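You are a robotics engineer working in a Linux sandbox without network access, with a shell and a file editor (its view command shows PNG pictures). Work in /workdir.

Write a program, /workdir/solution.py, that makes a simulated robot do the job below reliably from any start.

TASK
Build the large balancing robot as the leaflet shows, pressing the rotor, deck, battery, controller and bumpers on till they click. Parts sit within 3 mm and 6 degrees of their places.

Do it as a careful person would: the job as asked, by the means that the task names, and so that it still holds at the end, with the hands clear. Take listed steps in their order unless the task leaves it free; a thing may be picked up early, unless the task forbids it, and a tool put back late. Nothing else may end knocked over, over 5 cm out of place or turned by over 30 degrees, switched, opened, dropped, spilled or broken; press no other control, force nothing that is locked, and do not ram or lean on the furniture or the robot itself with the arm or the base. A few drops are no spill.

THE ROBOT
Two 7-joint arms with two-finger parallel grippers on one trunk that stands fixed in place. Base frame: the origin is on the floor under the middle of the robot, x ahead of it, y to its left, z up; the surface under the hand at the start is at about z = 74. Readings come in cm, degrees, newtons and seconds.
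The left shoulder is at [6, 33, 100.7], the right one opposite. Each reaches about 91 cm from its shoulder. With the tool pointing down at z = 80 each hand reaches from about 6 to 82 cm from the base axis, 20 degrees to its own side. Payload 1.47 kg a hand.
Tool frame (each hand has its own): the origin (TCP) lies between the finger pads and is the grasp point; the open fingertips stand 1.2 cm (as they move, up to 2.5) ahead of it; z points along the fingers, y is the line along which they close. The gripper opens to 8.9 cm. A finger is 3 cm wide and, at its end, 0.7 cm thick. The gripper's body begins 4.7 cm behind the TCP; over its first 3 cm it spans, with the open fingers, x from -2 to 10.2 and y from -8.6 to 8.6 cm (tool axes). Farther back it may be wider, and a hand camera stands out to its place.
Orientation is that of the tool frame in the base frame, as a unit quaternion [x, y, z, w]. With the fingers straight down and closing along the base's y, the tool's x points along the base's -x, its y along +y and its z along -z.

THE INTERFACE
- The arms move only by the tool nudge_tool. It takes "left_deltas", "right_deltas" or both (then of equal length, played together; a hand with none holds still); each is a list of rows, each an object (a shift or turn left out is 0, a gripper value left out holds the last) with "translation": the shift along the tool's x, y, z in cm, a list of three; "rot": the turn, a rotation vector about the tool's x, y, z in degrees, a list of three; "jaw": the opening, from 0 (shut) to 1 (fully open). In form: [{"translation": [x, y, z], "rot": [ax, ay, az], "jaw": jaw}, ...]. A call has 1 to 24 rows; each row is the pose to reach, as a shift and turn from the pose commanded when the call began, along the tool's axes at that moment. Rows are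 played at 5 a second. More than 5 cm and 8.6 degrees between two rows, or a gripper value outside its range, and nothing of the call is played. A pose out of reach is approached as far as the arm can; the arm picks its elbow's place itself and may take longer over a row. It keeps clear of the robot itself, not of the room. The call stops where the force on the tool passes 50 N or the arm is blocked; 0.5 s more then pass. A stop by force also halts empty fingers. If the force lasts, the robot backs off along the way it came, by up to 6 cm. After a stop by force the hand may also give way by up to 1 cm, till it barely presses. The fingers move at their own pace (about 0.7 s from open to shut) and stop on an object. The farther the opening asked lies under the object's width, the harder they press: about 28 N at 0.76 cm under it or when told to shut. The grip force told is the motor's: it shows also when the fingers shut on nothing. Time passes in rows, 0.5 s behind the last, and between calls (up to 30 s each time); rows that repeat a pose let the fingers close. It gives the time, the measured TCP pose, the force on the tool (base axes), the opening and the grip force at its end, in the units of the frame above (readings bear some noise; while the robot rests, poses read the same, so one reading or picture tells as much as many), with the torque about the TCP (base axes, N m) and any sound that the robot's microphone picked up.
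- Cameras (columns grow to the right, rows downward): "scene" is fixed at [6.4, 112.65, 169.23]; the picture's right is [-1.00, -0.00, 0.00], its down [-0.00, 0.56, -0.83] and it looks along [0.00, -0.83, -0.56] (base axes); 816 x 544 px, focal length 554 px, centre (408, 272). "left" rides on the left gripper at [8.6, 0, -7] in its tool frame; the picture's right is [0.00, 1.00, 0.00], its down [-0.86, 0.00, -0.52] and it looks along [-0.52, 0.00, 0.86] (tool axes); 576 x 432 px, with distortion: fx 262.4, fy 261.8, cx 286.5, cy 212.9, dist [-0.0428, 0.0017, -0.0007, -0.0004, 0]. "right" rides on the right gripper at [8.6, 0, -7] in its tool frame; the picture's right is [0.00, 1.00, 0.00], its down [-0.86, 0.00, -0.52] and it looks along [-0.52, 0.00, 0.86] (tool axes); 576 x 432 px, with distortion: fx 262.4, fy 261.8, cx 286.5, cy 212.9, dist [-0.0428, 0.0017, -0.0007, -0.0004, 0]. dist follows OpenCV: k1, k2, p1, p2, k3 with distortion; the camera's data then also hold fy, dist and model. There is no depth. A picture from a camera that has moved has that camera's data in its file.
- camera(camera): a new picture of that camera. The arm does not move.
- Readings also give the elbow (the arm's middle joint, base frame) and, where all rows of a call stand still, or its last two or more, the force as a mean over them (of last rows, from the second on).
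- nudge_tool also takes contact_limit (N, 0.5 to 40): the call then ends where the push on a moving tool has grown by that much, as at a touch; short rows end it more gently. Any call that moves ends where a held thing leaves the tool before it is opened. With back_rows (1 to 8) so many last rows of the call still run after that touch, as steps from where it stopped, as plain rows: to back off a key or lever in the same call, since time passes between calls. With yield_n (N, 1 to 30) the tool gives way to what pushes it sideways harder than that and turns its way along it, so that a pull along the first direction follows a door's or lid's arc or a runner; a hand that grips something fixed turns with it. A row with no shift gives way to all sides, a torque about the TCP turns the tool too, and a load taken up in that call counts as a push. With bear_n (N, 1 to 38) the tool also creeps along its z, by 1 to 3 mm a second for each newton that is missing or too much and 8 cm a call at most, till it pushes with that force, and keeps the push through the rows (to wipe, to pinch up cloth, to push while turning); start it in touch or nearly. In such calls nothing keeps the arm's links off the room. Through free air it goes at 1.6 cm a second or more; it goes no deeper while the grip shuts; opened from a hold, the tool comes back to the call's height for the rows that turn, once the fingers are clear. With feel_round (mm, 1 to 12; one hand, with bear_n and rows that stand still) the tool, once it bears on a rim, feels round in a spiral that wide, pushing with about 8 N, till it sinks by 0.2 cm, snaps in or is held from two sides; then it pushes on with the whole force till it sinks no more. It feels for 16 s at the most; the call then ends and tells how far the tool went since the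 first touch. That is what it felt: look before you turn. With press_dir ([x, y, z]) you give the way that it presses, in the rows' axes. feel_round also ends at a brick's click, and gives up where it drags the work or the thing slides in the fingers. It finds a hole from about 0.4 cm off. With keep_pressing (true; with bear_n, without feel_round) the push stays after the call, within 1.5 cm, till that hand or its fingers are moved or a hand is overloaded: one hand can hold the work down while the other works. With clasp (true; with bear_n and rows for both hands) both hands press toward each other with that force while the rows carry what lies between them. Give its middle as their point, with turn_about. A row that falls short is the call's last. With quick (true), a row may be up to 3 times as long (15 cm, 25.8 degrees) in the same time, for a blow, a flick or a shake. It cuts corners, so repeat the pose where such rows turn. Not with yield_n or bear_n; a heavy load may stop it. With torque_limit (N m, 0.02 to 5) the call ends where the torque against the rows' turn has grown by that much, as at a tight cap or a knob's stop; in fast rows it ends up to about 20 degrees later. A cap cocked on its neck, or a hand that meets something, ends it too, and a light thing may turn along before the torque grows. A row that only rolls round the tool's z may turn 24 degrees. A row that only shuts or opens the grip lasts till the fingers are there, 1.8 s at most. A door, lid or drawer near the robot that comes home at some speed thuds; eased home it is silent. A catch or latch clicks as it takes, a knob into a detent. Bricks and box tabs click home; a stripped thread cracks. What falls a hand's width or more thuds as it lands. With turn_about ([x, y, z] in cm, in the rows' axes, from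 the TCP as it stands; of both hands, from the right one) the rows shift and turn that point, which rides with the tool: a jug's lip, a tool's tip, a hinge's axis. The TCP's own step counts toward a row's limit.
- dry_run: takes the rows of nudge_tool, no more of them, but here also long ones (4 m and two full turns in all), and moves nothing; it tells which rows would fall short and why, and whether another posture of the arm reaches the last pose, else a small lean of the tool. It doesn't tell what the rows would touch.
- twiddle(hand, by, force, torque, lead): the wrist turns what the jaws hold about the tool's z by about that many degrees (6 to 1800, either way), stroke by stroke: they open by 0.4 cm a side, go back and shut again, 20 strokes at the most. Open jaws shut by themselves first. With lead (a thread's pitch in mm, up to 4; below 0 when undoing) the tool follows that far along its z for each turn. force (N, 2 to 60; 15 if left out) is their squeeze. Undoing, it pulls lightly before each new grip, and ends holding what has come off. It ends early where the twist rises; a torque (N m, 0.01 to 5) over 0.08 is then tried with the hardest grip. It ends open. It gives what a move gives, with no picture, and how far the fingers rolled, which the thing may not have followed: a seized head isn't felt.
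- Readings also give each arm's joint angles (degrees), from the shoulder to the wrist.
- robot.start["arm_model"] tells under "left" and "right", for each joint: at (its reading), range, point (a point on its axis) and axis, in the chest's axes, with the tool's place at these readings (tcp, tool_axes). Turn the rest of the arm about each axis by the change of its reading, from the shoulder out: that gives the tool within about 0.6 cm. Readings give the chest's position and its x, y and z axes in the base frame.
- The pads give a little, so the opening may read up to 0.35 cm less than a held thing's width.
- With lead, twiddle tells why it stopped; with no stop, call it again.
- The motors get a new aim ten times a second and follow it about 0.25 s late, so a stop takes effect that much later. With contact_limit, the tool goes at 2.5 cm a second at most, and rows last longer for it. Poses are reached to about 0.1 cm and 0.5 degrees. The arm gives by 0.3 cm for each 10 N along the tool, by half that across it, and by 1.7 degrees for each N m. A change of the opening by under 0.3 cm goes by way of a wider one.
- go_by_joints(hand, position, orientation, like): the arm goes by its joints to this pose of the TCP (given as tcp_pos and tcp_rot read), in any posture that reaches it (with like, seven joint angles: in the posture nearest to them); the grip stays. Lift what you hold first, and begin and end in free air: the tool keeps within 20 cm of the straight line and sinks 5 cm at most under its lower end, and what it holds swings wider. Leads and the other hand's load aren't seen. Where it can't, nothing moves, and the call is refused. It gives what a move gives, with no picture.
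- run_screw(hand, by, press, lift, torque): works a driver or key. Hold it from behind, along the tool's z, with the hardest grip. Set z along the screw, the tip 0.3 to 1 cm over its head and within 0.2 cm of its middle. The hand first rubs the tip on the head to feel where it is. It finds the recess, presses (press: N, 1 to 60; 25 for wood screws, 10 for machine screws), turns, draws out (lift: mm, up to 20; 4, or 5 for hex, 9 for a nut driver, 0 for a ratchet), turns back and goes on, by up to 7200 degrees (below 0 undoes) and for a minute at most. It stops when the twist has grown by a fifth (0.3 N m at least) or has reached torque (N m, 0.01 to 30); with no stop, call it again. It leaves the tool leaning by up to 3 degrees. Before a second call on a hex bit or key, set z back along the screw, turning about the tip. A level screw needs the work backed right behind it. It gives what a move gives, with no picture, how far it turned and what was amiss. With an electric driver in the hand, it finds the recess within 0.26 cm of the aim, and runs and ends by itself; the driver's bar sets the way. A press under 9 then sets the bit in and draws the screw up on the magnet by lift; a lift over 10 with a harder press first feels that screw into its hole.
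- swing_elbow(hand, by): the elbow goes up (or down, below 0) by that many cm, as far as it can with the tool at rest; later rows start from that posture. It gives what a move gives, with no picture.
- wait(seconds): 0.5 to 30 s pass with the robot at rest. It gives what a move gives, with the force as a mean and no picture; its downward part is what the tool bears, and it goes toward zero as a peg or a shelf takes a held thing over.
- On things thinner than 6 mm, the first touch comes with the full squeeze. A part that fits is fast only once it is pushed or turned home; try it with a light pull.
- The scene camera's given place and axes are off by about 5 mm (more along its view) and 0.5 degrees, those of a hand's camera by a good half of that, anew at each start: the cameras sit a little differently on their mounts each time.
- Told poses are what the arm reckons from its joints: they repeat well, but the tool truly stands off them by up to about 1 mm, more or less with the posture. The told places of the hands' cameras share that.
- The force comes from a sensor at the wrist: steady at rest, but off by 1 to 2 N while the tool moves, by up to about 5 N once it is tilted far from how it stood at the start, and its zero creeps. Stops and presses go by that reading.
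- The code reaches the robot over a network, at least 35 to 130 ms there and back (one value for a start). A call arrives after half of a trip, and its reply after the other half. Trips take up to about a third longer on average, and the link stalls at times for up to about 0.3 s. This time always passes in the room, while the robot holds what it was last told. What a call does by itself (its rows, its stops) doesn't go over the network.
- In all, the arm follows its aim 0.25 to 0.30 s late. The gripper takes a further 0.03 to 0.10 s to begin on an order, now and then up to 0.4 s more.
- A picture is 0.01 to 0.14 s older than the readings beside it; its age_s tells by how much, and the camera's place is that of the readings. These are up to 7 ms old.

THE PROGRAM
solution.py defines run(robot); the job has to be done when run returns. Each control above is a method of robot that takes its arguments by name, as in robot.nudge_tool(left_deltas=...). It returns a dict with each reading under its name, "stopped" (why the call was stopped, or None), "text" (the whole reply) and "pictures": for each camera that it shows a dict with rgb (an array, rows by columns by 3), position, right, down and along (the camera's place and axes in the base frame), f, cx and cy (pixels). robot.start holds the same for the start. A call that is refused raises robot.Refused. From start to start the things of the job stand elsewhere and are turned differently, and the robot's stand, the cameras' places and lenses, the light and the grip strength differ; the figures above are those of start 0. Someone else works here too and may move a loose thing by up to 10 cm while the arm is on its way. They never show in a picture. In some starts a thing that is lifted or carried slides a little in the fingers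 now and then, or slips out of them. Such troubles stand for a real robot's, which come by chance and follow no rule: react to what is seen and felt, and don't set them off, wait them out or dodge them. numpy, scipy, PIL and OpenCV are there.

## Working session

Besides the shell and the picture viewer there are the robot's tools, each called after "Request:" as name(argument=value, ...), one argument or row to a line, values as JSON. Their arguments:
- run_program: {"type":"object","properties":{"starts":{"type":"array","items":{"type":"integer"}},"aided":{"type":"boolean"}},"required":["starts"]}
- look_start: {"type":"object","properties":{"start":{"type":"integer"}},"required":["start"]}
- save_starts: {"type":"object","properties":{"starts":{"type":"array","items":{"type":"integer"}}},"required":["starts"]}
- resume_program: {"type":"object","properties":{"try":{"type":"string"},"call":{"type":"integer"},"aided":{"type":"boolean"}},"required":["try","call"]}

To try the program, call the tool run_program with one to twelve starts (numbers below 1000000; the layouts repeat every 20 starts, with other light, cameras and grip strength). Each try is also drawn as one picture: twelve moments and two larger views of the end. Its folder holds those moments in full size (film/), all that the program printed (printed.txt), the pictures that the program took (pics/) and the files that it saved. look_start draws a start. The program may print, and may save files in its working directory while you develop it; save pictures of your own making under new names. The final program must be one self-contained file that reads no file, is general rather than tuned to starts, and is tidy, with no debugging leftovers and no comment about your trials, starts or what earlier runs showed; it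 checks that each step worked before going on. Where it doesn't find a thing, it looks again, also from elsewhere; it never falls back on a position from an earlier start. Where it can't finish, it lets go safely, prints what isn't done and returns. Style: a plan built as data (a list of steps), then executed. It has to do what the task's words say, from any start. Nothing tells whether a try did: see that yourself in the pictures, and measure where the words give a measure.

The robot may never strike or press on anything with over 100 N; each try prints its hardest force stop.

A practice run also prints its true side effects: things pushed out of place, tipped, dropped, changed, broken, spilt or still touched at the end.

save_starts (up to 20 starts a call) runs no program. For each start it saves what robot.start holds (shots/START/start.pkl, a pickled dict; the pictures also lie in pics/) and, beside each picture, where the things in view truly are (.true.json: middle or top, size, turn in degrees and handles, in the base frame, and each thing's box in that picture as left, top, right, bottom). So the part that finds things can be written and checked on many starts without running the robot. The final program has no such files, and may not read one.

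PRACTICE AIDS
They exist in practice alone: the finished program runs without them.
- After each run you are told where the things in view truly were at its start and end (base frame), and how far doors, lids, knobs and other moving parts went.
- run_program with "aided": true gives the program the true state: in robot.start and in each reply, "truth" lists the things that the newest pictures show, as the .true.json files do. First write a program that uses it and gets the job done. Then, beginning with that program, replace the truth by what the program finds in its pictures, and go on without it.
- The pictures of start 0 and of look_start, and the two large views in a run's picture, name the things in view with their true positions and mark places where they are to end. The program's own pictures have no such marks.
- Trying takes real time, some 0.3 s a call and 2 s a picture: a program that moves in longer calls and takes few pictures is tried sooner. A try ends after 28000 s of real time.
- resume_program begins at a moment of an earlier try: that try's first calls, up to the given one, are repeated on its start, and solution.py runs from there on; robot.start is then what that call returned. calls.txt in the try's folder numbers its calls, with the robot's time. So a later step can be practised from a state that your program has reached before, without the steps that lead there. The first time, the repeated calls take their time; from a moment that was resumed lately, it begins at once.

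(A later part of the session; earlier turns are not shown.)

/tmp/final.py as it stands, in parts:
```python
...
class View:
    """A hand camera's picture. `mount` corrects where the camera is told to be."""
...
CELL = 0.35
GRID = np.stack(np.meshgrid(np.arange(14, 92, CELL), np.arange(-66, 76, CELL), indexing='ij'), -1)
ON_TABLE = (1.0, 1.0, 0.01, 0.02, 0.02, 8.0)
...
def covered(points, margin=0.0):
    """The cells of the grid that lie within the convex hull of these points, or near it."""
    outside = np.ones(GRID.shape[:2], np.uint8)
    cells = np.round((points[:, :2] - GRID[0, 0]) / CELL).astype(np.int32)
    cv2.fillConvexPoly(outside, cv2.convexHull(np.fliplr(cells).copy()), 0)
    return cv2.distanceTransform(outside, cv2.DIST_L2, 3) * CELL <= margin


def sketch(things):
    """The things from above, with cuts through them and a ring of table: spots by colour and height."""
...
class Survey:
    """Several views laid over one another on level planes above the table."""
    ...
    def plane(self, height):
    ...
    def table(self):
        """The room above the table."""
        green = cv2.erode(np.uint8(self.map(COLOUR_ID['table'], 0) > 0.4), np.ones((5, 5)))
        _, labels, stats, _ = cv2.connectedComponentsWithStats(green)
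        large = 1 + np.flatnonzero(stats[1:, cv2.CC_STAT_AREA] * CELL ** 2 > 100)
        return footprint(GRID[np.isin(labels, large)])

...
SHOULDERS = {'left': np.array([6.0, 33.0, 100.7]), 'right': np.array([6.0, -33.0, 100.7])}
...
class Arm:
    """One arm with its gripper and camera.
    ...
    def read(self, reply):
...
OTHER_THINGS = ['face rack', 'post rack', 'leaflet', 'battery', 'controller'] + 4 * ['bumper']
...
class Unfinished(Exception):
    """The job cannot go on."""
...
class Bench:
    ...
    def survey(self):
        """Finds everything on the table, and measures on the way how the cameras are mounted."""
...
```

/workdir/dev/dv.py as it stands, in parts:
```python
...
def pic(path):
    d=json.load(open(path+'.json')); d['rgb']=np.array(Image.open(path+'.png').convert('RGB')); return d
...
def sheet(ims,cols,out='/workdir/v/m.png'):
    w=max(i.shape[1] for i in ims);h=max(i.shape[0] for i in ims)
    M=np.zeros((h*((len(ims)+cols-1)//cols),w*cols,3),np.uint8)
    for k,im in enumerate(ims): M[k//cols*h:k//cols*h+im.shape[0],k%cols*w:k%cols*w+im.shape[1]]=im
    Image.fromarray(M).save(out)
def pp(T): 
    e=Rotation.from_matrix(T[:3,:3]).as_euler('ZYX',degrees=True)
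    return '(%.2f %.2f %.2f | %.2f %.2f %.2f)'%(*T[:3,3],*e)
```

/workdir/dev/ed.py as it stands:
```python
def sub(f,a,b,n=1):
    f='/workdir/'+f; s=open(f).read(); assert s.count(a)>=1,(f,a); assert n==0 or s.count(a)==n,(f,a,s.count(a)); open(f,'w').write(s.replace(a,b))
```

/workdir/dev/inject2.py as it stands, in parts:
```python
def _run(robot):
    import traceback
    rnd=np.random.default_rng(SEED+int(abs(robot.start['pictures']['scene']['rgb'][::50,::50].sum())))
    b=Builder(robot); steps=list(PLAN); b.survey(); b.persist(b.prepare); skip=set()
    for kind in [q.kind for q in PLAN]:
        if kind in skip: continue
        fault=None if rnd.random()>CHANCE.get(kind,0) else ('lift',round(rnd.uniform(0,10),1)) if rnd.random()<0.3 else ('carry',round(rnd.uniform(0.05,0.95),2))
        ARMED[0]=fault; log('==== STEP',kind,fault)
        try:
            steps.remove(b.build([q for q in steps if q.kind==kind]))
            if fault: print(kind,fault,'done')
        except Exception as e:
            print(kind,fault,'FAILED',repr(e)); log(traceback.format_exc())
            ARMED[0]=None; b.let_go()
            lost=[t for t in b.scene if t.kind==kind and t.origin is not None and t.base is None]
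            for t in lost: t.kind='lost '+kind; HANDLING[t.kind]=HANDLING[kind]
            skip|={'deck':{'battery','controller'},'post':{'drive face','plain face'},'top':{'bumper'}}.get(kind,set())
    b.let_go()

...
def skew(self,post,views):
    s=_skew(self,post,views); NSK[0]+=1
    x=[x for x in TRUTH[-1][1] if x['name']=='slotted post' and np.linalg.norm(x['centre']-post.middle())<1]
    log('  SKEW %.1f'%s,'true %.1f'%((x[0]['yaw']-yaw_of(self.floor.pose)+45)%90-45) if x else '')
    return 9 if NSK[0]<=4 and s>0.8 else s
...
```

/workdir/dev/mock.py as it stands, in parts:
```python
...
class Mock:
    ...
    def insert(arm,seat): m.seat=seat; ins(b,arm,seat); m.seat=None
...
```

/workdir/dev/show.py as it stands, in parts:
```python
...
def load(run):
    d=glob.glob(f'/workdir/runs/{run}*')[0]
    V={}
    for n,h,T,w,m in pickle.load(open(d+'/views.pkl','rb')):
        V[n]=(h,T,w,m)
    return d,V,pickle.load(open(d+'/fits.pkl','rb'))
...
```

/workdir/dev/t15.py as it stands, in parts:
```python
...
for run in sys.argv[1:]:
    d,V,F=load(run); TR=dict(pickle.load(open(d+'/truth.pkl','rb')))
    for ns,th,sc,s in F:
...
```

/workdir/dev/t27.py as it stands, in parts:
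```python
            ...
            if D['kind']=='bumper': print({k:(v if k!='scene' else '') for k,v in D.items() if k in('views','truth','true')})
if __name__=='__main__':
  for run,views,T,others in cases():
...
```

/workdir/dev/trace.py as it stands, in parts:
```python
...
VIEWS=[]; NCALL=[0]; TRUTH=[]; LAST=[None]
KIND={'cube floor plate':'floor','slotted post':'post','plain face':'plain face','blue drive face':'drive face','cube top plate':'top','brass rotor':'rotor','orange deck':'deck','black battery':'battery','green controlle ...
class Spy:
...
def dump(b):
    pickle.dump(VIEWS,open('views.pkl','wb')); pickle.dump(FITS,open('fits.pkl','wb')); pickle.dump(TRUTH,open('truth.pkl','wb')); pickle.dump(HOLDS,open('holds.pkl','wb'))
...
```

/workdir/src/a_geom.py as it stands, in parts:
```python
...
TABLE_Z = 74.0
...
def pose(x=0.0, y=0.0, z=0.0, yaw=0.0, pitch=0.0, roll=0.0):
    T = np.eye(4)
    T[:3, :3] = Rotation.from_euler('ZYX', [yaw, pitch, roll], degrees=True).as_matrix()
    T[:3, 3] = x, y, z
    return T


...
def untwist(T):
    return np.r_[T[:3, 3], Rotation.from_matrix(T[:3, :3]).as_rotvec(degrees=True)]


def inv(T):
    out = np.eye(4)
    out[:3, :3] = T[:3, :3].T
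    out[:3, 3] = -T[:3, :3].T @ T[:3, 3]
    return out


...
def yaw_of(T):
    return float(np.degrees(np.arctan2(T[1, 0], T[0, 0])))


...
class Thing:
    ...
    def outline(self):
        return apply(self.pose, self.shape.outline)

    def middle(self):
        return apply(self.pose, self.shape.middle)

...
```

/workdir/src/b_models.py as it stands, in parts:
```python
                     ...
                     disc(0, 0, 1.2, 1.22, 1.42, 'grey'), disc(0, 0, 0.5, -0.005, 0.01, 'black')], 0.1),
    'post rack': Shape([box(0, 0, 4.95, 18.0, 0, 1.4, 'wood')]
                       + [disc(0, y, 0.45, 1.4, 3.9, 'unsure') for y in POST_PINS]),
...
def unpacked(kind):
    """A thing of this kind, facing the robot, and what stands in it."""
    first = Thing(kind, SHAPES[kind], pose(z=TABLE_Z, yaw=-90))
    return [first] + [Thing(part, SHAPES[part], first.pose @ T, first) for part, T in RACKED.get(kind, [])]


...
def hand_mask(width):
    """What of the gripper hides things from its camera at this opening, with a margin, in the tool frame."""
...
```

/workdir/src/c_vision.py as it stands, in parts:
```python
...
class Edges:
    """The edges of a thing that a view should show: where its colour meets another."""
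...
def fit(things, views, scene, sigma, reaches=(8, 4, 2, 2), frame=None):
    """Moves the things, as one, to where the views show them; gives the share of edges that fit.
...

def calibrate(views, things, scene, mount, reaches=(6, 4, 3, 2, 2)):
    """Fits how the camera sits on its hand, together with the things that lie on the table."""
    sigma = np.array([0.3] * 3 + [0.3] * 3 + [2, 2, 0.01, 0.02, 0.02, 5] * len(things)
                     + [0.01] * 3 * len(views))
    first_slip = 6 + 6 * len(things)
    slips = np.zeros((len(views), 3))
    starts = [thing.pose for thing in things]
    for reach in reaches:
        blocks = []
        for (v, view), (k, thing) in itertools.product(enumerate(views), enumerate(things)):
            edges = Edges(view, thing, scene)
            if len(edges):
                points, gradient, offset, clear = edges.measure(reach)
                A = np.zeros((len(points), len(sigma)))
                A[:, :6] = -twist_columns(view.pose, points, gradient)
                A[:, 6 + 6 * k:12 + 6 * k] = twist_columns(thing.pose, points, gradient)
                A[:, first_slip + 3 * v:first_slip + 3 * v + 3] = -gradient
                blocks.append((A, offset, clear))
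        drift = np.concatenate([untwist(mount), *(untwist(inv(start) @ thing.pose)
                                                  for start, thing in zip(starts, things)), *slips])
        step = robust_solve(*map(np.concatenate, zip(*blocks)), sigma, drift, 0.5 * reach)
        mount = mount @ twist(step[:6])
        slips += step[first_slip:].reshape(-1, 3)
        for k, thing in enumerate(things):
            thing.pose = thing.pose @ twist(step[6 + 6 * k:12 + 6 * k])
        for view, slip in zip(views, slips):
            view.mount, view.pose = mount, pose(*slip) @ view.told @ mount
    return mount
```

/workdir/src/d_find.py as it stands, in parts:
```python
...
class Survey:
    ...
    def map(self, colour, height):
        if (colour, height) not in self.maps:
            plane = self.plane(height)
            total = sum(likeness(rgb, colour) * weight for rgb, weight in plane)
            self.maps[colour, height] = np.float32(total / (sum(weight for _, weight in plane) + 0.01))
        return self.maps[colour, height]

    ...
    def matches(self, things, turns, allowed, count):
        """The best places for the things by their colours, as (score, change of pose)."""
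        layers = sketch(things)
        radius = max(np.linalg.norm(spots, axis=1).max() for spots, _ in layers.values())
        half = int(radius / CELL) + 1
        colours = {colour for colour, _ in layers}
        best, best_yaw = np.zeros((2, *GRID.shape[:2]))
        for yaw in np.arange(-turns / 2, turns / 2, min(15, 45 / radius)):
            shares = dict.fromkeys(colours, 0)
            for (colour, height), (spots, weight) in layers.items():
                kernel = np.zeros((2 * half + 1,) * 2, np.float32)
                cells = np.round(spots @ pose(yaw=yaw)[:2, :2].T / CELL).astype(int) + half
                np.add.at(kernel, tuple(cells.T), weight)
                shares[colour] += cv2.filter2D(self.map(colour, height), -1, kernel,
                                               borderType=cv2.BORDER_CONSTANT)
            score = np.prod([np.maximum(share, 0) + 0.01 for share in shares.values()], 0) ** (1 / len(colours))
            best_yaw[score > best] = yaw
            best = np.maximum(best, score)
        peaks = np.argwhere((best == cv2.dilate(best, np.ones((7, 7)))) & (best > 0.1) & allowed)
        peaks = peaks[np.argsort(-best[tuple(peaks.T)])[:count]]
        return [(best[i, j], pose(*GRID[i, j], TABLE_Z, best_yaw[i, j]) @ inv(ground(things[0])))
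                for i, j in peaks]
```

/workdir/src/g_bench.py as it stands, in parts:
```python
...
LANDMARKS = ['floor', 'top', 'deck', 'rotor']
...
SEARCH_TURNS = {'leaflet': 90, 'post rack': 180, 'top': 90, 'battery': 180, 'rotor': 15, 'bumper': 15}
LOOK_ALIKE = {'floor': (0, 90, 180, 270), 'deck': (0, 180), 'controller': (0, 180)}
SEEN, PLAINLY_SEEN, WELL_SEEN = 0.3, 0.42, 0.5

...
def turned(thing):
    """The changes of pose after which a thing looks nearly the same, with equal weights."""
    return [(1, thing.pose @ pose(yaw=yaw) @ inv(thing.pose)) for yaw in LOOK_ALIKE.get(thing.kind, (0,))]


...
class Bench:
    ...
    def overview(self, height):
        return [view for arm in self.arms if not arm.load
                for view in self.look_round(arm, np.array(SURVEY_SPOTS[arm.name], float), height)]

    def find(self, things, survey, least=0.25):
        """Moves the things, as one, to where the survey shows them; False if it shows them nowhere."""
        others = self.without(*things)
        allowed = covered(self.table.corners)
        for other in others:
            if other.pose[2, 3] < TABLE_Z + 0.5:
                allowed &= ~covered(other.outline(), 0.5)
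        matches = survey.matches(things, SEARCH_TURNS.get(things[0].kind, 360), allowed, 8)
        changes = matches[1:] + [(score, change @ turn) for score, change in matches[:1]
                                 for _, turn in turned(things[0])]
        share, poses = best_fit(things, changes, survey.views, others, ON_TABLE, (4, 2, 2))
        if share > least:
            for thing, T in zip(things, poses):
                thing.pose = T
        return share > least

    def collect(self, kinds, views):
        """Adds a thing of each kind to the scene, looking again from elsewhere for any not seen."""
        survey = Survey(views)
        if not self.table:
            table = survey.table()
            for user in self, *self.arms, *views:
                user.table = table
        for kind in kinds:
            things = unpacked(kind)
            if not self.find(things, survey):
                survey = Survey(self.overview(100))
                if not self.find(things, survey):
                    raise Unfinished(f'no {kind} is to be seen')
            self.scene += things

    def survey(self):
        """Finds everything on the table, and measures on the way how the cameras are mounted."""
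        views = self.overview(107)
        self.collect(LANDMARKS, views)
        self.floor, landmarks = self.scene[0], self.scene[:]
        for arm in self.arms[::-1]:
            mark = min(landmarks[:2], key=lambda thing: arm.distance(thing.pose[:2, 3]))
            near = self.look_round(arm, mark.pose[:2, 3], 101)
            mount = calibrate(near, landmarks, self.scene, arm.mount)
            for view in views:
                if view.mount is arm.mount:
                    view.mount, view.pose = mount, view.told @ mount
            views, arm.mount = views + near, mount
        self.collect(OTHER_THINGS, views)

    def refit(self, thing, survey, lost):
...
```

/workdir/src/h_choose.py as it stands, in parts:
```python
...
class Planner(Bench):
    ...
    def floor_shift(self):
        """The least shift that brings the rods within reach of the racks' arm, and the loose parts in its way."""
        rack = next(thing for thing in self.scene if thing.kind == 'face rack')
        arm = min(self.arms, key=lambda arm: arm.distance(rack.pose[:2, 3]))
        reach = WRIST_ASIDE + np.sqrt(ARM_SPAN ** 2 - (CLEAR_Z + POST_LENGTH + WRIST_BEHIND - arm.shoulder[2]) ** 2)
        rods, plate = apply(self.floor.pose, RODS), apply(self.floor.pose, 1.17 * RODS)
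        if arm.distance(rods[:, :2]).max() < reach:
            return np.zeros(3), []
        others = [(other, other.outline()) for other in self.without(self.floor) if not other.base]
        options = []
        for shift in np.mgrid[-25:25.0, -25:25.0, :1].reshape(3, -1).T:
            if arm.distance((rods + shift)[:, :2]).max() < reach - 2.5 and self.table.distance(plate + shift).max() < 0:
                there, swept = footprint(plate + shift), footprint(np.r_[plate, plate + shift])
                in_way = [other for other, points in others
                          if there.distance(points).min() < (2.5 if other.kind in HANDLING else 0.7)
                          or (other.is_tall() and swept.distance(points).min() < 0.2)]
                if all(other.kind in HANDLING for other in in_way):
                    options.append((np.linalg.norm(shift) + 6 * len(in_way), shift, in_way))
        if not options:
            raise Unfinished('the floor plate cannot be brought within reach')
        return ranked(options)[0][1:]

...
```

```bash
cd /workdir/dev; cat > t25.py <<'E'
# offline replay of the survey on recorded runs: t25.py run...
from dv import *
KIND={'cube floor plate':'floor','slotted post':'post','plain face':'plain face','blue drive face':'drive face','cube top plate':'top','brass rotor':'rotor','orange deck':'deck','black battery':'battery','green controller':'controller','round bumper':'bumper'}
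class FakeArm:
    def __init__(s,name): s.name=name; s.shoulder=SHOULDERS[name]; s.mount=np.eye(4); s.load=None; s.table=None
    distance=Arm.distance
class B(Bench):
    def __init__(s,d):
        s.d=d; s.arms=[FakeArm('right'),FakeArm('left')]; s.scene,s.table,s.floor=[],None,None
        s.V=pickle.load(open(d+'/views.pkl','rb')); s.k=0; s.extra=0
    def look_round(s,arm,xy,z):
        out=[]
        if s.k>=16 and 'start65' not in s.d: raise Unfinished('wants another look')
        for n,h,T,w,m in s.V[s.k:s.k+4]:
            assert h==arm.name,(h,arm.name)
            v=View(pic(sorted(glob.glob(f'{s.d}/pics/*_{h}.png'),key=lambda p:int(os.path.basename(p).split('_')[0]))[1+[x[0] for x in s.V if x[1]==h].index(n)][:-4]),T[:3,3],arm.mount,hand_mask(round(w,1)))
            v.table=arm.table; v.n=n; out.append(v)
        s.k+=4
        if len(out)<4: raise Unfinished('no more views')
        return out
def truth_of(d):
    out={}
    for n,T in pickle.load(open(d+'/truth.pkl','rb'))[:34]:
        for t in T:
            k=KIND.get(t['name'],t['name'])
            if not any(np.hypot(t['centre'][0]-c[0],t['centre'][1]-c[1])<0.5 for c in out.get(k,[])): out.setdefault(k,[]).append((*t['centre'][:2],t['yaw']))
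    return out
if __name__=='__main__':
  _m=Survey.matches
  for run in sys.argv[1:]:
    d=glob.glob(f'/workdir/runs/{run}*')[0]; TR=truth_of(d); b=B(d); t0=time.time(); notes=[]
    def matches(self,things,turns,allowed,count):
        allm=_m(self,things,turns,allowed,200); k=things[0].kind
        if k in TR:
            P=[(c@things[0].pose)[:2,3] for _,c in allm]
            true=[i for i,p in enumerate(P) if min(np.hypot(*(p-t[:2])) for t in TR[k])<1.5]
            false=[i for i in range(len(P)) if i not in true]
            notes.append('%s r%s %.2f/%.2f'%(k[:4],true[0] if true else '-',allm[true[0]][0] if true else 0,allm[false[0]][0] if false else 0))
        return allm[:count]
    Survey.matches=matches
    _b=best_fit
    def best_fit(*a):
        s,P=_b(*a)
        if a[0][0].kind in TR: notes[-1]+=' s%.2f'%s
        else: notes.append('%s s%.2f'%(a[0][0].kind[:4],s))
        return s,P
    try: b.survey(); res='ok'
    except Unfinished as e: res=str(e)
    best_fit=_b
    bad=[(t.kind,pp(t.pose)) for t in b.scene if t.kind in TR and min(np.hypot(*(t.middle()[:2]-c[:2])) for c in TR[t.kind])>0.6]
    print(os.path.basename(d),res,'%.0fs'%(time.time()-t0),'BAD' if bad else '',bad or '',' | '.join(notes),flush=True)
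E
(python t25.py 030_start65 030_start58 030_start62 030_start63 030_start72 030_start76 027_start28 > /tmp/a.txt 2>&1 &); python t25.py 027_start30 027_start31 027_start32 027_start34 027_start37 022_start45 > /tmp/b.txt 2>&1; sleep 20; cat /tmp/a.txt /tmp/b.txt
```

```text
030_start65 no battery is to be seen 73s   floo r0 0.59/0.19 | top r0 0.55/0.19 | deck r0 0.37/0.29 | roto r0 0.50/0.22 | batt r17 0.42/0.53 | batt r14 0.48/0.54
030_start58 ok 63s BAD [('plain face', '(50.02 48.48 75.19 | -75.52 -0.00 0.00)'), ('drive face', '(60.86 51.28 75.19 | -75.52 -0.00 0.00)'), ('bumper', '(63.46 16.60 74.00 | -107.48 0.00 0.00)'), ('bumper', '(40.30 -11.56 74.00 | -104.53 0.00 -0.00)')] floo r0 0.58/0.23 | top r0 0.60/0.19 | deck r0 0.37/0.26 | roto r0 0.64/0.19 | batt r0 0.53/0.39 | cont r0 0.43/0.31 | bump r0 0.80/0.79 | bump r0 0.80/0.78 | bump r0 0.78/0.78 | bump r- 0.00/0.78
030_start62 ok 63s BAD [('bumper', '(52.13 -6.07 74.00 | -112.76 0.00 0.00)'), ('bumper', '(33.65 -18.69 74.00 | -107.28 0.00 -0.00)')] floo r0 0.47/0.20 | top r0 0.62/0.20 | deck r0 0.38/0.28 | roto r0 0.50/0.20 | batt r0 0.65/0.53 | cont r0 0.48/0.31 | bump r0 0.81/0.81 | bump r2 0.78/0.81 | bump r1 0.78/0.80 | bump r- 0.00/0.80
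030_start63 ok 67s BAD [('bumper', '(59.44 -33.38 74.00 | -115.43 0.00 0.00)'), ('bumper', '(39.52 -19.84 74.00 | -112.94 0.00 -0.00)')] floo r0 0.52/0.19 | top r0 0.57/0.18 | deck r0 0.38/0.32 | roto r0 0.57/0.21 | batt r6 0.49/0.53 | cont r0 0.41/0.30 | bump r2 0.77/0.81 | bump r1 0.77/0.77 | bump r0 0.77/0.35 | bump r0 0.73/0.35
030_start72 ok 69s BAD [('bumper', '(60.01 -45.86 74.00 | -97.00 0.00 0.00)'), ('bumper', '(64.65 -41.83 74.00 | -98.68 0.00 0.00)')] floo r0 0.56/0.17 | top r0 0.54/0.17 | deck r0 0.33/0.25 | roto r0 0.62/0.20 | batt r5 0.48/0.50 | cont r0 0.55/0.34 | bump r1 0.78/0.78 | bump r0 0.78/0.75 | bump r0 0.76/0.75 | bump r0 0.76/0.35
030_start76 ok 71s BAD [('bumper', '(63.53 -25.79 74.00 | -101.46 -0.00 0.00)'), ('bumper', '(55.55 4.55 74.00 | -100.87 0.00 0.00)')] floo r0 0.54/0.18 | top r0 0.52/0.20 | deck r0 0.34/0.18 | roto r0 0.65/0.19 | batt r0 0.47/0.46 | cont r0 0.46/0.31 | bump r0 0.83/0.81 | bump r0 0.83/0.81 | bump r0 0.83/0.45 | bump r0 0.81/0.45
027_start30 ok 78s   floo r0 0.48/0.17 | top r0 0.57/0.17 | deck r0 0.39/0.27 | roto r0 0.57/0.22 | batt r3 0.55/0.65 | cont r0 0.40/0.30 | bump r0 0.81/0.38 | bump r0 0.78/0.38 | bump r0 0.78/0.38 | bump r0 0.75/0.38
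027_start31 wants another look 70s   floo r0 0.56/0.18 | top r0 0.59/0.22 | deck r0 0.41/0.30 | roto r0 0.54/0.19 | batt r14 0.51/0.66
027_start32 wants another look 59s   floo r0 0.49/0.16 | top r0 0.56/0.16 | deck r0 0.37/0.27 | roto r0 0.65/0.19 | batt r8 0.45/0.51
027_start34 ok 72s   floo r0 0.51/0.19 | top r0 0.51/0.22 | deck r0 0.36/0.24 | roto r0 0.52/0.17 | batt r2 0.45/0.46 | cont r0 0.51/0.32 | bump r0 0.79/0.46 | bump r0 0.79/0.46 | bump r0 0.79/0.46 | bump r0 0.75/0.46
027_start37 ok 67s BAD [('bumper', '(59.89 -40.31 74.00 | -96.27 0.00 0.00)'), ('bumper', '(32.22 -31.28 74.00 | -106.21 0.00 0.00)')] floo r0 0.58/0.18 | top r0 0.60/0.20 | deck r0 0.44/0.32 | roto r0 0.50/0.19 | batt r5 0.46/0.53 | cont r0 0.43/0.32 | bump r0 0.82/0.80 | bump r1 0.79/0.80 | bump r0 0.79/0.78 | bump r0 0.79/0.48
022_start45 ok 67s BAD [('bumper', '(51.69 -33.58 74.00 | -122.19 0.00 0.00)'), ('bumper', '(36.20 -33.16 74.00 | -101.07 -0.00 0.00)')] floo r0 0.59/0.18 | top r0 0.56/0.19 | deck r0 0.35/0.27 | roto r0 0.53/0.21 | batt r7 0.42/0.50 | cont r0 0.51/0.32 | bump r1 0.77/0.79 | bump r2 0.74/0.79 | bump r1 0.74/0.76 | bump r0 0.74/0.40
```

```bash
cd /workdir/dev; cat > t26.py <<'E'
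from t25 import *
import t25
ims=[]
for run in sys.argv[1:]:
    d=glob.glob(f'/workdir/runs/{run}*')[0]; b=B(d); TR=truth_of(d)
    import dv
    dv.OTHER_THINGS[:]=['face rack','post rack','leaflet']
    keep={}
    _c=B.collect
    def collect(self,kinds,views): keep['v']=views; _c(self,kinds,views)
    B.collect=collect; b.survey(); B.collect=_c
    pickle.dump(dict(scene=[(t.kind,t.pose,b.scene.index(t.base) if t.base else None) for t in b.scene],table=b.table.corners,views=[(v.n,v.pose,v.mount) for v in keep['v']]),open(f'/tmp/sv_{run}.pkl','wb'))
    S=Survey(keep['v']); th=unpacked('battery'); allowed=covered(b.table.corners)
    for o in b.scene:
        if o.pose[2,3]<TABLE_Z+0.5: allowed&=~covered(o.outline(),0.5)
    M=S.matches(th,180,allowed,30)
    print({k:len(v[0]) for k,v in sketch(th).items()})
    for h in (0,6):
        pl=S.plane(h); im=sum(r*w[...,None] for r,w in pl)/(sum(w for _,w in pl)[...,None]+1e-3)
        im=np.clip(im*1.3,0,255).astype(np.uint8); im[~allowed]//=2; im=cv2.resize(im,None,fx=2,fy=2)
        for i,(s,c) in enumerate(M):
            p=((c@th[0].pose)[:2,3]-GRID[0,0])/CELL*2; cv2.putText(im,str(i),(int(p[1]),int(p[0])),0,0.4,(255,0,0))
        ims.append(im)
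sheet(ims,2)
E
python t26.py 030_start65 027_start31
```

```text
{(np.int64(0), np.float64(0.0)): 520, (np.int64(4), np.float64(1.0)): 209, (np.int64(4), np.float64(6.0)): 209}
{(np.int64(0), np.float64(0.0)): 520, (np.int64(4), np.float64(1.0)): 209, (np.int64(4), np.float64(6.0)): 209}
```

View /workdir/v/m.png

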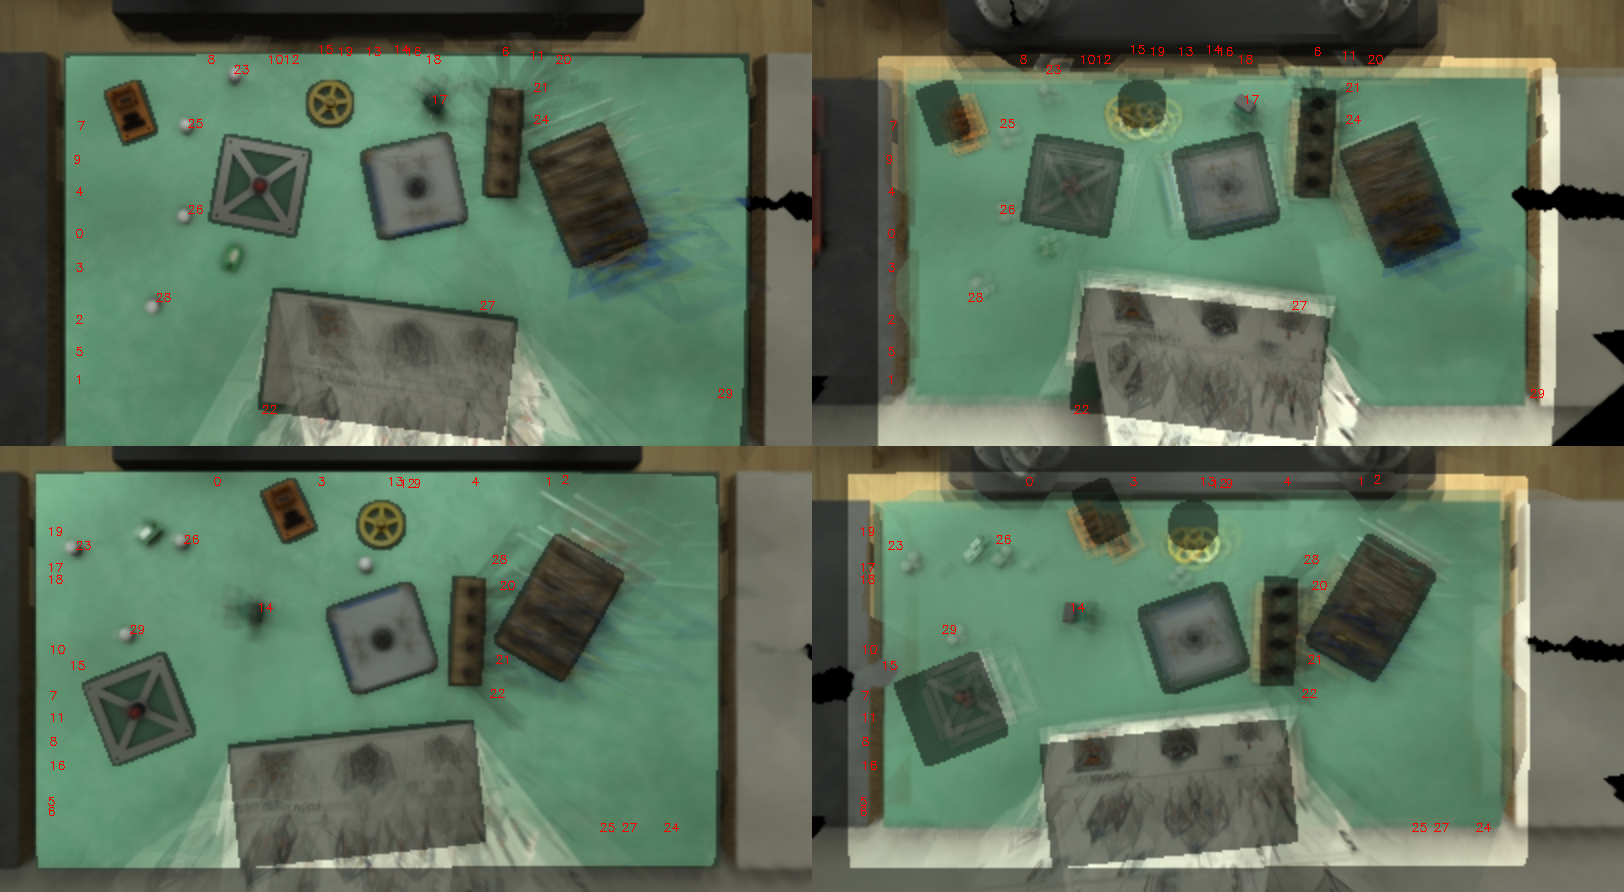

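```bash
cd /workdir; cp -r src src_old_0200; python - <<'E'
import sys; sys.path.insert(0,'dev')
from ed import sub
sub('src/d_find.py',"""        colours = {colour for colour, _ in layers}
        best,""","""        colours = len({colour for colour, _ in layers})
        best,""")
sub('src/d_find.py',"""            shares = dict.fromkeys(colours, 0)
""","""            score = 1.0
""")
sub('src/d_find.py',"""                np.add.at(kernel, tuple(cells.T), weight)
                shares[colour] += cv2.filter2D(self.map(colour, height), -1, kernel,
                                               borderType=cv2.BORDER_CONSTANT)
            score = np.prod([np.maximum(share, 0) + 0.01 for share in shares.values()], 0) ** (1 / len(colours))
""","""                np.add.at(kernel, tuple(cells.T), 1 / len(spots))
                share = cv2.filter2D(self.map(colour, height), -1, kernel, borderType=cv2.BORDER_CONSTANT)
                score *= (np.maximum(share, 0) + 0.01) ** (weight * len(spots) / colours)
""")
E
cd dev; sed -i "s/    _b=best_fit$/    import dv; _b=dv.best_fit/; s/    def best_fit(\*a):/    def bf(*a):/; s/    try: b.survey(); res='ok'/    dv.best_fit=bf\n    try: b.survey(); res='ok'/; s/    best_fit=_b$/    dv.best_fit=_b/; s/if t.kind in TR and min/if t.kind in TR and t.kind!='bumper' and 'face' not in t.kind and min/" t25.py
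python - <<'E'
import re
s=open('t25.py').read()
s=s.replace("notes.append('%s s%.2f'%(a[0][0].kind[:4],s))","notes.append('%s s%.2f %s'%(a[0][0].kind[:6],s,' '.join('%.2f'%c[0] for c in (a[1][-1],a[1][0]))))")
open('t25.py','w').write(s)
E
(python t25.py 030_start65 030_start58 030_start62 030_start63 030_start72 030_start76 027_start28 > /tmp/a.txt 2>&1 &); python t25.py 027_start30 027_start31 027_start32 027_start34 027_start37 022_start45 022_start46 > /tmp/b.txt 2>&1; sleep 10; cat /tmp/a.txt /tmp/b.txt
```

```text
030_start65 ok 72s   floo r0 0.59/0.19 s0.35 | top r0 0.55/0.19 s0.41 | deck r0 0.36/0.26 s0.46 | roto r0 0.50/0.22 s0.39 | face r s0.62 0.35 0.26 | post r s0.75 0.53 0.47 | leafle s0.88 0.55 0.55 | batt r1 0.41/0.44 s0.74 | cont r0 0.52/0.31 s0.78 | bump r0 0.81/0.81 s0.73 | bump r2 0.76/0.81 s0.73 | bump r1 0.76/0.79 s0.62 | bump r0 0.76/0.43 s0.58
030_start58 ok 73s   floo r0 0.58/0.23 s0.64 | top r0 0.60/0.19 s0.62 | deck r0 0.36/0.25 s0.51 | roto r0 0.64/0.19 s0.46 | face r s0.67 0.30 0.28 | post r s0.84 0.57 0.50 | leafle s0.79 0.52 0.46 | batt r0 0.52/0.39 s0.85 | cont r0 0.43/0.31 s0.60 | bump r0 0.80/0.79 s0.76 | bump r0 0.80/0.78 s0.69 | bump r0 0.78/0.78 s0.64 | bump r- 0.00/0.78 s0.62
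030_start62 ok 71s   floo r0 0.47/0.20 s0.57 | top r0 0.62/0.20 s0.75 | deck r0 0.36/0.28 s0.50 | roto r0 0.50/0.20 s0.66 | face r s0.64 0.35 0.26 | post r s0.74 0.51 0.44 | leafle s0.84 0.52 0.51 | batt r0 0.64/0.35 s0.80 | cont r0 0.48/0.31 s0.53 | bump r0 0.81/0.81 s0.74 | bump r2 0.78/0.81 s0.72 | bump r1 0.78/0.80 s0.70 | bump r- 0.00/0.80 s0.68
030_start63 ok 71s   floo r0 0.52/0.19 s0.40 | top r0 0.57/0.18 s0.45 | deck r0 0.34/0.30 s0.63 | roto r0 0.56/0.21 s0.41 | face r s0.69 0.31 0.26 | post r s0.82 0.55 0.47 | leafle s0.65 0.47 0.46 | batt r0 0.47/0.36 s0.77 | cont r0 0.41/0.30 s0.60 | bump r2 0.77/0.81 s0.70 | bump r1 0.77/0.77 s0.70 | bump r0 0.77/0.35 s0.67 | bump r0 0.73/0.35 s0.57
030_start72 ok 71s   floo r0 0.56/0.17 s0.54 | top r0 0.54/0.17 s0.38 | deck r0 0.32/0.24 s0.37 | roto r0 0.62/0.20 s0.39 | face r s0.64 0.27 0.25 | post r s0.70 0.54 0.46 | leafle s0.78 0.45 0.43 | batt r0 0.46/0.36 s0.70 | cont r0 0.55/0.34 s0.66 | bump r1 0.78/0.78 s0.67 | bump r0 0.78/0.75 s0.64 | bump r0 0.76/0.75 s0.67 | bump r0 0.76/0.35 s0.60
030_start76 ok 71s   floo r0 0.54/0.18 s0.54 | top r0 0.52/0.20 s0.36 | deck r0 0.32/0.25 s0.41 | roto r0 0.64/0.19 s0.54 | face r s0.60 0.32 0.23 | post r s0.86 0.56 0.48 | leafle s0.93 0.51 0.51 | batt r0 0.42/0.38 s0.85 | cont r0 0.46/0.31 s0.62 | bump r0 0.83/0.81 s0.75 | bump r0 0.83/0.81 s0.73 | bump r0 0.83/0.45 s0.70 | bump r0 0.81/0.45 s0.67
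027_start28 ok 74s   floo r0 0.58/0.21 s0.64 | top r0 0.61/0.20 s0.84 | deck r0 0.44/0.28 s0.75 | roto r0 0.53/0.21 s0.68 | face r s0.65 0.36 0.25 | post r s0.89 0.57 0.48 | leafle s0.89 0.49 0.48 | batt r0 0.48/0.38 s0.88 | cont r0 0.40/0.32 s0.58 | bump r0 0.78/0.72 s0.68 | bump r0 0.78/0.72 s0.64 | bump r0 0.74/0.72 s0.67 | bump r- 0.00/0.72 s0.57
027_start30 ok 74s   floo r0 0.48/0.17 s0.30 | top r0 0.57/0.17 s0.71 | deck r0 0.38/0.24 s0.66 | roto r0 0.57/0.21 s0.46 | face r s0.59 0.30 0.21 | post r s0.81 0.56 0.49 | leafle s0.66 0.53 0.53 | batt r0 0.54/0.47 s0.76 | cont r0 0.40/0.30 s0.69 | bump r0 0.81/0.38 s0.72 | bump r0 0.78/0.38 s0.70 | bump r0 0.78/0.38 s0.63 | bump r0 0.75/0.38 s0.61
027_start31 ok 84s   floo r0 0.56/0.18 s0.53 | top r0 0.59/0.22 s0.65 | deck r0 0.40/0.28 s0.63 | roto r0 0.54/0.19 s0.51 | face r s0.59 0.31 0.22 | post r s0.77 0.56 0.48 | leafle s0.90 0.50 0.50 | batt r2 0.50/0.52 s0.81 | cont r0 0.35/0.33 s0.71 | bump r0 0.78/0.71 s0.64 | bump r0 0.74/0.71 s0.63 | bump r0 0.73/0.71 s0.57 | bump r- 0.00/0.71 s0.52
027_start32 ok 73s   floo r0 0.49/0.16 s0.44 | top r0 0.56/0.16 s0.54 | deck r0 0.37/0.25 s0.55 | roto r0 0.65/0.19 s0.53 | face r s0.70 0.26 0.25 | post r s0.88 0.55 0.47 | leafle s0.93 0.44 0.42 | batt r0 0.43/0.36 s0.79 | cont r0 0.55/0.33 s0.70 | bump r0 0.79/0.78 s0.71 | bump r0 0.79/0.75 s0.70 | bump r0 0.79/0.34 s0.67 | bump r0 0.79/0.34 s0.65
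027_start34 ok 74s   floo r0 0.51/0.19 s0.46 | top r0 0.51/0.22 s0.42 | deck r0 0.35/0.22 s0.44 | roto r0 0.52/0.17 s0.41 | face r s0.64 0.32 0.23 | post r s0.80 0.56 0.48 | leafle s0.74 0.48 0.48 | batt r0 0.43/0.40 s0.78 | cont r0 0.51/0.32 s0.59 | bump r0 0.79/0.46 s0.72 | bump r0 0.79/0.46 s0.70 | bump r0 0.79/0.46 s0.69 | bump r0 0.75/0.46 s0.61
027_start37 ok 65s   floo r0 0.58/0.18 s0.56 | top r0 0.60/0.20 s0.59 | deck r0 0.43/0.29 s0.63 | roto r0 0.50/0.19 s0.61 | face r s0.59 0.30 0.22 | post r s0.86 0.53 0.46 | leafle s0.95 0.53 0.52 | batt r0 0.45/0.43 s0.85 | cont r0 0.43/0.32 s0.60 | bump r0 0.82/0.80 s0.73 | bump r1 0.79/0.80 s0.74 | bump r0 0.79/0.78 s0.66 | bump r0 0.79/0.48 s0.60
022_start45 ok 67s   floo r0 0.59/0.18 s0.39 | top r0 0.56/0.19 s0.42 | deck r0 0.34/0.25 s0.48 | roto r0 0.53/0.21 s0.46 | face r s0.66 0.32 0.26 | post r s0.81 0.51 0.44 | leafle s0.86 0.52 0.52 | batt r0 0.40/0.39 s0.85 | cont r0 0.51/0.32 s0.76 | bump r1 0.77/0.79 s0.74 | bump r2 0.74/0.79 s0.70 | bump r1 0.74/0.76 s0.63 | bump r0 0.74/0.40 s0.62
022_start46 ok 75s   floo r0 0.52/0.22 s0.42 | top r0 0.47/0.18 s0.33 | deck r0 0.37/0.27 s0.40 | roto r0 0.51/0.19 s0.47 | face r s0.65 0.31 0.23 | post r s0.81 0.52 0.45 | leafle s0.91 0.52 0.51 | batt r0 0.50/0.35 s0.80 | cont r0 0.46/0.32 s0.72 | bump r0 0.82/0.81 s0.73 | bump r2 0.75/0.81 s0.67 | bump r1 0.75/0.78 s0.70 | bump r0 0.75/0.43 s0.65
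```

```bash
cd /workdir; python - <<'E'
import sys; sys.path.insert(0,'dev')
from ed import sub
f='src/g_bench.py'
sub(f,"SEEN, PLAINLY_SEEN, WELL_SEEN = 0.3, 0.42, 0.5","BARELY_SEEN, SEEN, PLAINLY_SEEN, WELL_SEEN = 0.15, 0.3, 0.42, 0.5")
sub(f,"def find(self, things, survey, least=0.25):","def find(self, things, survey, least):")
sub(f,'''        matches = survey.matches(things, SEARCH_TURNS.get(things[0].kind, 360), allowed, 8)
        changes = matches[1:] + [(score, change @ turn) for score, change in matches[:1]
                                 for _, turn in turned(things[0])]
        share, poses = best_fit(things, changes, survey.views, others, ON_TABLE, (4, 2, 2))
        if share > least:
            for thing, T in zip(things, poses):
                thing.pose = T
        return share > least
''','''        matches = survey.matches(things, SEARCH_TURNS.get(things[0].kind, 360), allowed, 24)
        variants = [(score, change @ turn) for score, change in matches[:1] for _, turn in turned(things[0])]
        for changes in matches[1:8] + variants, matches[8:]:
            share, poses = best_fit(things, changes, survey.views, others, ON_TABLE, (4, 2, 2))
            if share > least:
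                for thing, T in zip(things, poses):
                    thing.pose = T
                return True
        return False
''')
sub(f,'''    def collect(self, kinds, views):
        """Adds a thing of each kind to the scene, looking again from elsewhere for any not seen."""
        survey = Survey(views)
''','''    def collect(self, kinds, views, least):
        """Makes up the scene of a thing of each kind, looking again from elsewhere for any not seen."""
        survey, self.scene = Survey(views), []
''')
sub(f,'''            if not self.find(things, survey):
                survey = Survey(self.overview(100))
                if not self.find(things, survey):
''','''            if not self.find(things, survey, least):
                survey = Survey(self.overview(100))
                if not self.find(things, survey, least):
''')
sub(f,'''        self.collect(LANDMARKS, views)
        self.floor, landmarks = self.scene[0], self.scene[:]
        for arm in self.arms[::-1]:
            mark = min(landmarks[:2], key=lambda thing: arm.distance(thing.pose[:2, 3]))
            near = self.look_round(arm, mark.pose[:2, 3], 101)
            mount = calibrate(near, landmarks, self.scene, arm.mount)
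''','''        self.collect(LANDMARKS, views, BARELY_SEEN)
        for arm in self.arms[::-1]:
            mark = min(self.scene[:2], key=lambda thing: arm.distance(thing.pose[:2, 3]))
            near = self.look_round(arm, mark.pose[:2, 3], 101)
            mount = calibrate(near, self.scene, self.scene, arm.mount)
''')
sub(f,'''        self.collect(OTHER_THINGS, views)
''','''        self.collect(LANDMARKS + OTHER_THINGS, views, SEEN)
        self.floor = self.scene[0]
''')
f='src/c_vision.py'
sub(f,"def calibrate(views, things, scene, mount, reaches","def calibrate(views, things, mount, reaches")
sub(f,"            edges = Edges(view, thing, scene)\n            if len(edges):\n                points, gradient","            edges = Edges(view, thing, things)\n            if len(edges):\n                points, gradient")
sub('src/g_bench.py',"calibrate(near, self.scene, self.scene, arm.mount)","calibrate(near, self.scene, arm.mount)")
E
cd dev; cat > t27.py <<'E'
from t25 import *
import dv
for run in sys.argv[1:]:
    d=glob.glob(f'/workdir/runs/{run}*')[0]; TR=truth_of(d); b=B(d); t0=time.time(); notes=[]
    def bf(things,changes,views,others,sigma,reaches):
        res=[]
        for w,c in changes:
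            trial=[replace(t,pose=c@t.pose) for t in things]
            s=fit(trial,views,others+trial,sigma,reaches); res.append((w*s,s,trial))
        res.sort(key=lambda r:-r[0]); k=things[0].kind; T=res[0][2][0].pose
        sym={'top':90,'battery':180,'post rack':180,'rotor':1,'bumper':1}.get(k,360)
        def same(U):
            o=untwist(inv(T)@U); return np.linalg.norm(o[:2])<1.5 and abs((o[5]+sym/2)%sym-sym/2)<12
        r=next((r for r in res if not same(r[2][0].pose)),None)
        if k!='bumper': notes.append('%s %.2f/%.2f(%.2f)'%(k[:4],res[0][1],r[1] if r else 0,r[0]/res[0][0] if r else 0))
        return res[0][1],[t.pose for t in res[0][2]]
    dv.best_fit=bf
    try: b.survey(); res='ok'
    except Unfinished as e: res=str(e)
    err=[]
    for t in b.scene:
        if t.kind in ('floor','top','deck','battery','controller','rotor','post'):
            c=min(TR[t.kind],key=lambda c:np.hypot(*(t.middle()[:2]-c[:2]))); sym={'top':90,'battery':180,'post':90,'rotor':0.01}.get(t.kind,360)
            err.append((np.hypot(*(t.middle()[:2]-c[:2])),abs((yaw_of(t.pose)-c[2]+sym/2)%sym-sym/2),t.kind))
    print(os.path.basename(d),res,'%.0fs'%(time.time()-t0),'worst %.2f %s'%max(err)[::2],'%.1f %s'%max(e[1:] for e in err),'|',' '.join(notes),flush=True)
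E
(python t27.py 030_start65 030_start58 030_start63 030_start72 030_start76 > /tmp/a.txt 2>&1 &); python t27.py 027_start30 027_start31 027_start32 027_start34 022_start46 > /tmp/b.txt 2>&1; sleep 10; cat /tmp/a.txt /tmp/b.txt
```

```text
030_start65 ok 107s worst 0.20 deck 0.5 top | floo 0.35/0.31(0.88) top 0.41/0.13(0.08) deck 0.46/0.32(0.70) roto 0.39/0.15(0.17) floo 0.75/0.42(0.56) top 0.92/0.13(0.03) deck 0.88/0.62(0.71) roto 0.70/0.18(0.10) face 0.62/0.42(0.41) post 0.75/0.59(0.68) leaf 0.88/0.70(0.68) batt 0.74/0.14(0.18) cont 0.78/0.53(0.68)
030_start58 ok 96s worst 0.14 post 0.6 controller | floo 0.64/0.35(0.54) top 0.62/0.21(0.08) deck 0.51/0.39(0.77) roto 0.46/0.18(0.10) floo 0.90/0.49(0.55) top 0.96/0.19(0.04) deck 0.82/0.55(0.67) roto 0.89/0.14(0.04) face 0.67/0.43(0.40) post 0.84/0.58(0.62) leaf 0.79/0.62(0.68) batt 0.85/0.21(0.17) cont 0.60/0.30(0.50)
030_start63 ok 93s worst 0.25 deck 1.9 battery | floo 0.40/0.27(0.67) top 0.45/0.11(0.08) deck 0.63/0.43(0.68) roto 0.41/0.14(0.13) floo 0.85/0.47(0.55) top 0.94/0.29(0.08) deck 0.80/0.58(0.73) roto 0.64/0.15(0.09) face 0.69/0.35(0.42) post 0.82/0.62(0.65) leaf 0.65/0.55(0.83) batt 0.77/0.10(0.10) cont 0.60/0.34(0.57)
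030_start72 ok 99s worst 0.10 controller 0.8 floor | floo 0.54/0.29(0.54) top 0.38/0.14(0.10) deck 0.37/0.26(0.72) roto 0.39/0.17(0.13) floo 0.67/0.38(0.56) top 0.82/0.18(0.05) deck 0.77/0.49(0.64) roto 0.67/0.15(0.07) face 0.64/0.33(0.47) post 0.70/0.49(0.60) leaf 0.78/0.61(0.74) batt 0.70/0.07(0.07) cont 0.66/0.36(0.55)
030_start76 ok 90s worst 0.16 rotor 1.2 controller | floo 0.54/0.36(0.67) top 0.36/0.15(0.11) deck 0.41/0.33(0.79) roto 0.54/0.16(0.08) floo 0.82/0.47(0.57) top 0.96/0.18(0.04) deck 0.87/0.58(0.67) roto 0.93/0.16(0.05) face 0.60/0.39(0.42) post 0.86/0.62(0.62) leaf 0.93/0.73(0.77) batt 0.85/0.15(0.14) cont 0.62/0.30(0.48)
027_start30 ok 111s worst 0.25 controller 0.7 controller | floo 0.30/0.23(0.75) top 0.71/0.10(0.04) deck 0.66/0.46(0.70) roto 0.46/0.11(0.08) floo 0.83/0.46(0.55) top 0.91/0.27(0.07) deck 0.80/0.56(0.70) roto 0.71/0.13(0.07) face 0.59/0.38(0.41) post 0.81/0.61(0.64) leaf 0.66/0.66(0.91) batt 0.76/0.15(0.14) cont 0.69/0.38(0.55)
027_start31 ok 115s worst 0.21 controller 3.0 controller | floo 0.53/0.29(0.54) top 0.65/0.22(0.09) deck 0.63/0.41(0.65) roto 0.51/0.14(0.09) floo 0.84/0.48(0.57) top 0.96/0.07(0.02) deck 0.77/0.56(0.73) roto 0.61/0.13(0.08) face 0.59/0.30(0.36) post 0.77/0.59(0.65) leaf 0.90/0.68(0.74) batt 0.81/0.12(0.12) cont 0.71/0.30(0.42)
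027_start32 ok 94s worst 0.13 post 1.0 controller | floo 0.44/0.28(0.63) top 0.54/0.13(0.07) deck 0.55/0.33(0.61) roto 0.53/0.15(0.08) floo 0.78/0.40(0.52) top 0.90/0.24(0.06) deck 0.88/0.57(0.65) roto 0.70/0.15(0.08) face 0.70/0.34(0.47) post 0.88/0.61(0.60) leaf 0.93/0.08(0.08) batt 0.79/0.09(0.09) cont 0.70/0.42(0.60)
027_start34 ok 104s worst 0.14 rotor 0.7 deck | floo 0.46/0.32(0.71) top 0.42/0.08(0.09) deck 0.44/0.33(0.76) roto 0.41/0.19(0.14) floo 0.76/0.45(0.59) top 0.81/0.14(0.04) deck 0.82/0.53(0.65) roto 0.58/0.16(0.11) face 0.63/0.40(0.42) post 0.80/0.61(0.65) leaf 0.74/0.53(0.70) batt 0.78/0.11(0.12) cont 0.59/0.31(0.52)
022_start46 ok 83s worst 0.12 post 0.8 controller | floo 0.42/0.29(0.69) top 0.33/0.06(0.07) deck 0.40/0.27(0.66) roto 0.47/0.12(0.09) floo 0.90/0.46(0.52) top 0.95/0.22(0.06) deck 0.83/0.55(0.66) roto 0.75/0.13(0.06) face 0.65/0.40(0.39) post 0.81/0.66(0.66) leaf 0.91/0.67(0.71) batt 0.80/0.14(0.12) cont 0.72/0.44(0.61)
```

```bash
cd /workdir; cat mkinj2.sh; cat dev/sm.py; for r in 58 63; do echo "=== $r"; python dev/sm.py 030_start$r | cut -c1-170 | head -70; done
```

```text
#!/bin/bash
cd /workdir; (cat src/[a-z]_*.py dev/trace.py dev/x4.py dev/inject.py dev/inject2.py; echo "SEED=$1"; echo "CHANCE=$2"; echo "import warnings; warnings.simplefilter('ignore')") > solution.py; python -c "import ast;ast.parse(open('solution.py').read())"
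# compact story of a run: sm.py RUN [kind]
import sys,re
L=open(f'/workdir/runs/{sys.argv[1]}/trace.txt').read().split('\n'); out=[]; on=True
for i,l in enumerate(L):
    if l.startswith('==== STEP'):
        on=len(sys.argv)<3 or any(k in l for k in sys.argv[2:])
        if on: out.append('\n%d %s:'%(i+1,l[10:]))
    elif not on: continue
    elif l.startswith('== MOVE'):
        m=re.match(r'== MOVE (.*) (left|right) from .* w (\S+) (seat|pass|spot)',l); out.append('%s/%s/%s@%d'%('drag' if m[3]=='0' else m[4],m[2][0],m[3],i+1))
    elif l.startswith('!!'): out.append('!'+l.split(' ',3)[3][4:].replace(' the fingers','')[:32]+'!')
    elif 'REFOUND' in l:
        m=re.search(r'(\[.*?\]) tilt (\d+) (.*) real',l); t=re.search(r'tilt (\S+) yaw \S+ off (\S+)',m[3]); out.append('{t%s%s}'%(m[2],' true t%s off %s'%t.groups() if t else ''))
    elif 'REFUSED' in l: out.append('REFUSED')
print(*out)
=== 58

52 rotor ('carry', 0.65): seat/l/2.0@53 !rotor left! {t20 true t19 off 0.05} seat/l/2.0@103 
127 deck ('carry', 0.88): seat/r/3.95@128 !deck left! {t175 true t176 off 0.08} drag/l/0@261 {t175 true t176 off 0.03} drag/l/0@306 {t175 true t176 off 0.05} pass/r/5.62@
395 battery ('lift', 4.9): seat/r/2.0@396 !battery left! {t90 true t90 off 0.07} pass/r/2.0@445 seat/l/2.0@472 
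486 controller ('carry', 0.36): seat/r/4.2@487 !controller left! {t6 true t0 off 0.18} seat/r/4.2@537 
565 post None: seat/l/1.6@566 
598 post ('carry', 0.86): seat/l/1.6@599 !post left! {t90 true t90 off 0.04} pass/l/1.6@646 seat/r/1.6@673 
694 post ('carry', 0.31): seat/l/1.6@695 !post left! {t59 true t60 off 0.10} seat/l/1.6@742 !post does not seem to sit in its! {t1 true t0 off 0.10} seat/l/1.6@806 !post 
1406 post ('lift', 8.6): 
1424 top None: seat/r/2.5@1500 !top does not go into its seat! {t0 true t0 off 0.09} seat/r/2.56@1612 !top does not go into its seat! {t0 true t0 off 0.08} seat/r/2.56@17
=== 63
spot/l/2.0@52 spot/l/2.19@72 spot/l/3.58@92 
114 rotor ('carry', 0.25): seat/r/2.0@115 !rotor left! {t0 true t0 off 0.09} seat/r/2.0@166 
190 deck ('lift', 3.2): seat/r/3.95@191 !deck left! {t0 true t0 off 0.08} seat/r/3.95@239 
267 battery None: seat/r/2.0@268 
293 controller ('lift', 2.6): seat/r/4.2@294 !controller left! {t3 true t0 off 0.17} seat/r/4.2@341 
368 post None: seat/l/1.6@369 
402 post None: seat/l/1.6@403 
435 post None: seat/l/1.6@436 
466 post ('carry', 0.67): seat/l/1.6@467 !post left! {t0 true t15 off 17.92} 
589 top None: seat/r/2.5@678 
708 bumper None: seat/l/2.19@709 
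737 bumper None: seat/r/2.19@738 
766 bumper ('carry', 0.75): seat/r/2.19@767 !bumper left! {t0 true t0 off 23.51} seat/r/2.19@811 
835 bumper None: seat/r/2.19@836 REFUSED REFUSED !right arm did not get where it w! seat/r/2.2@853 REFUSED REFUSED !right arm did not get where it w! seat/r/2.2@858 REFUS
```

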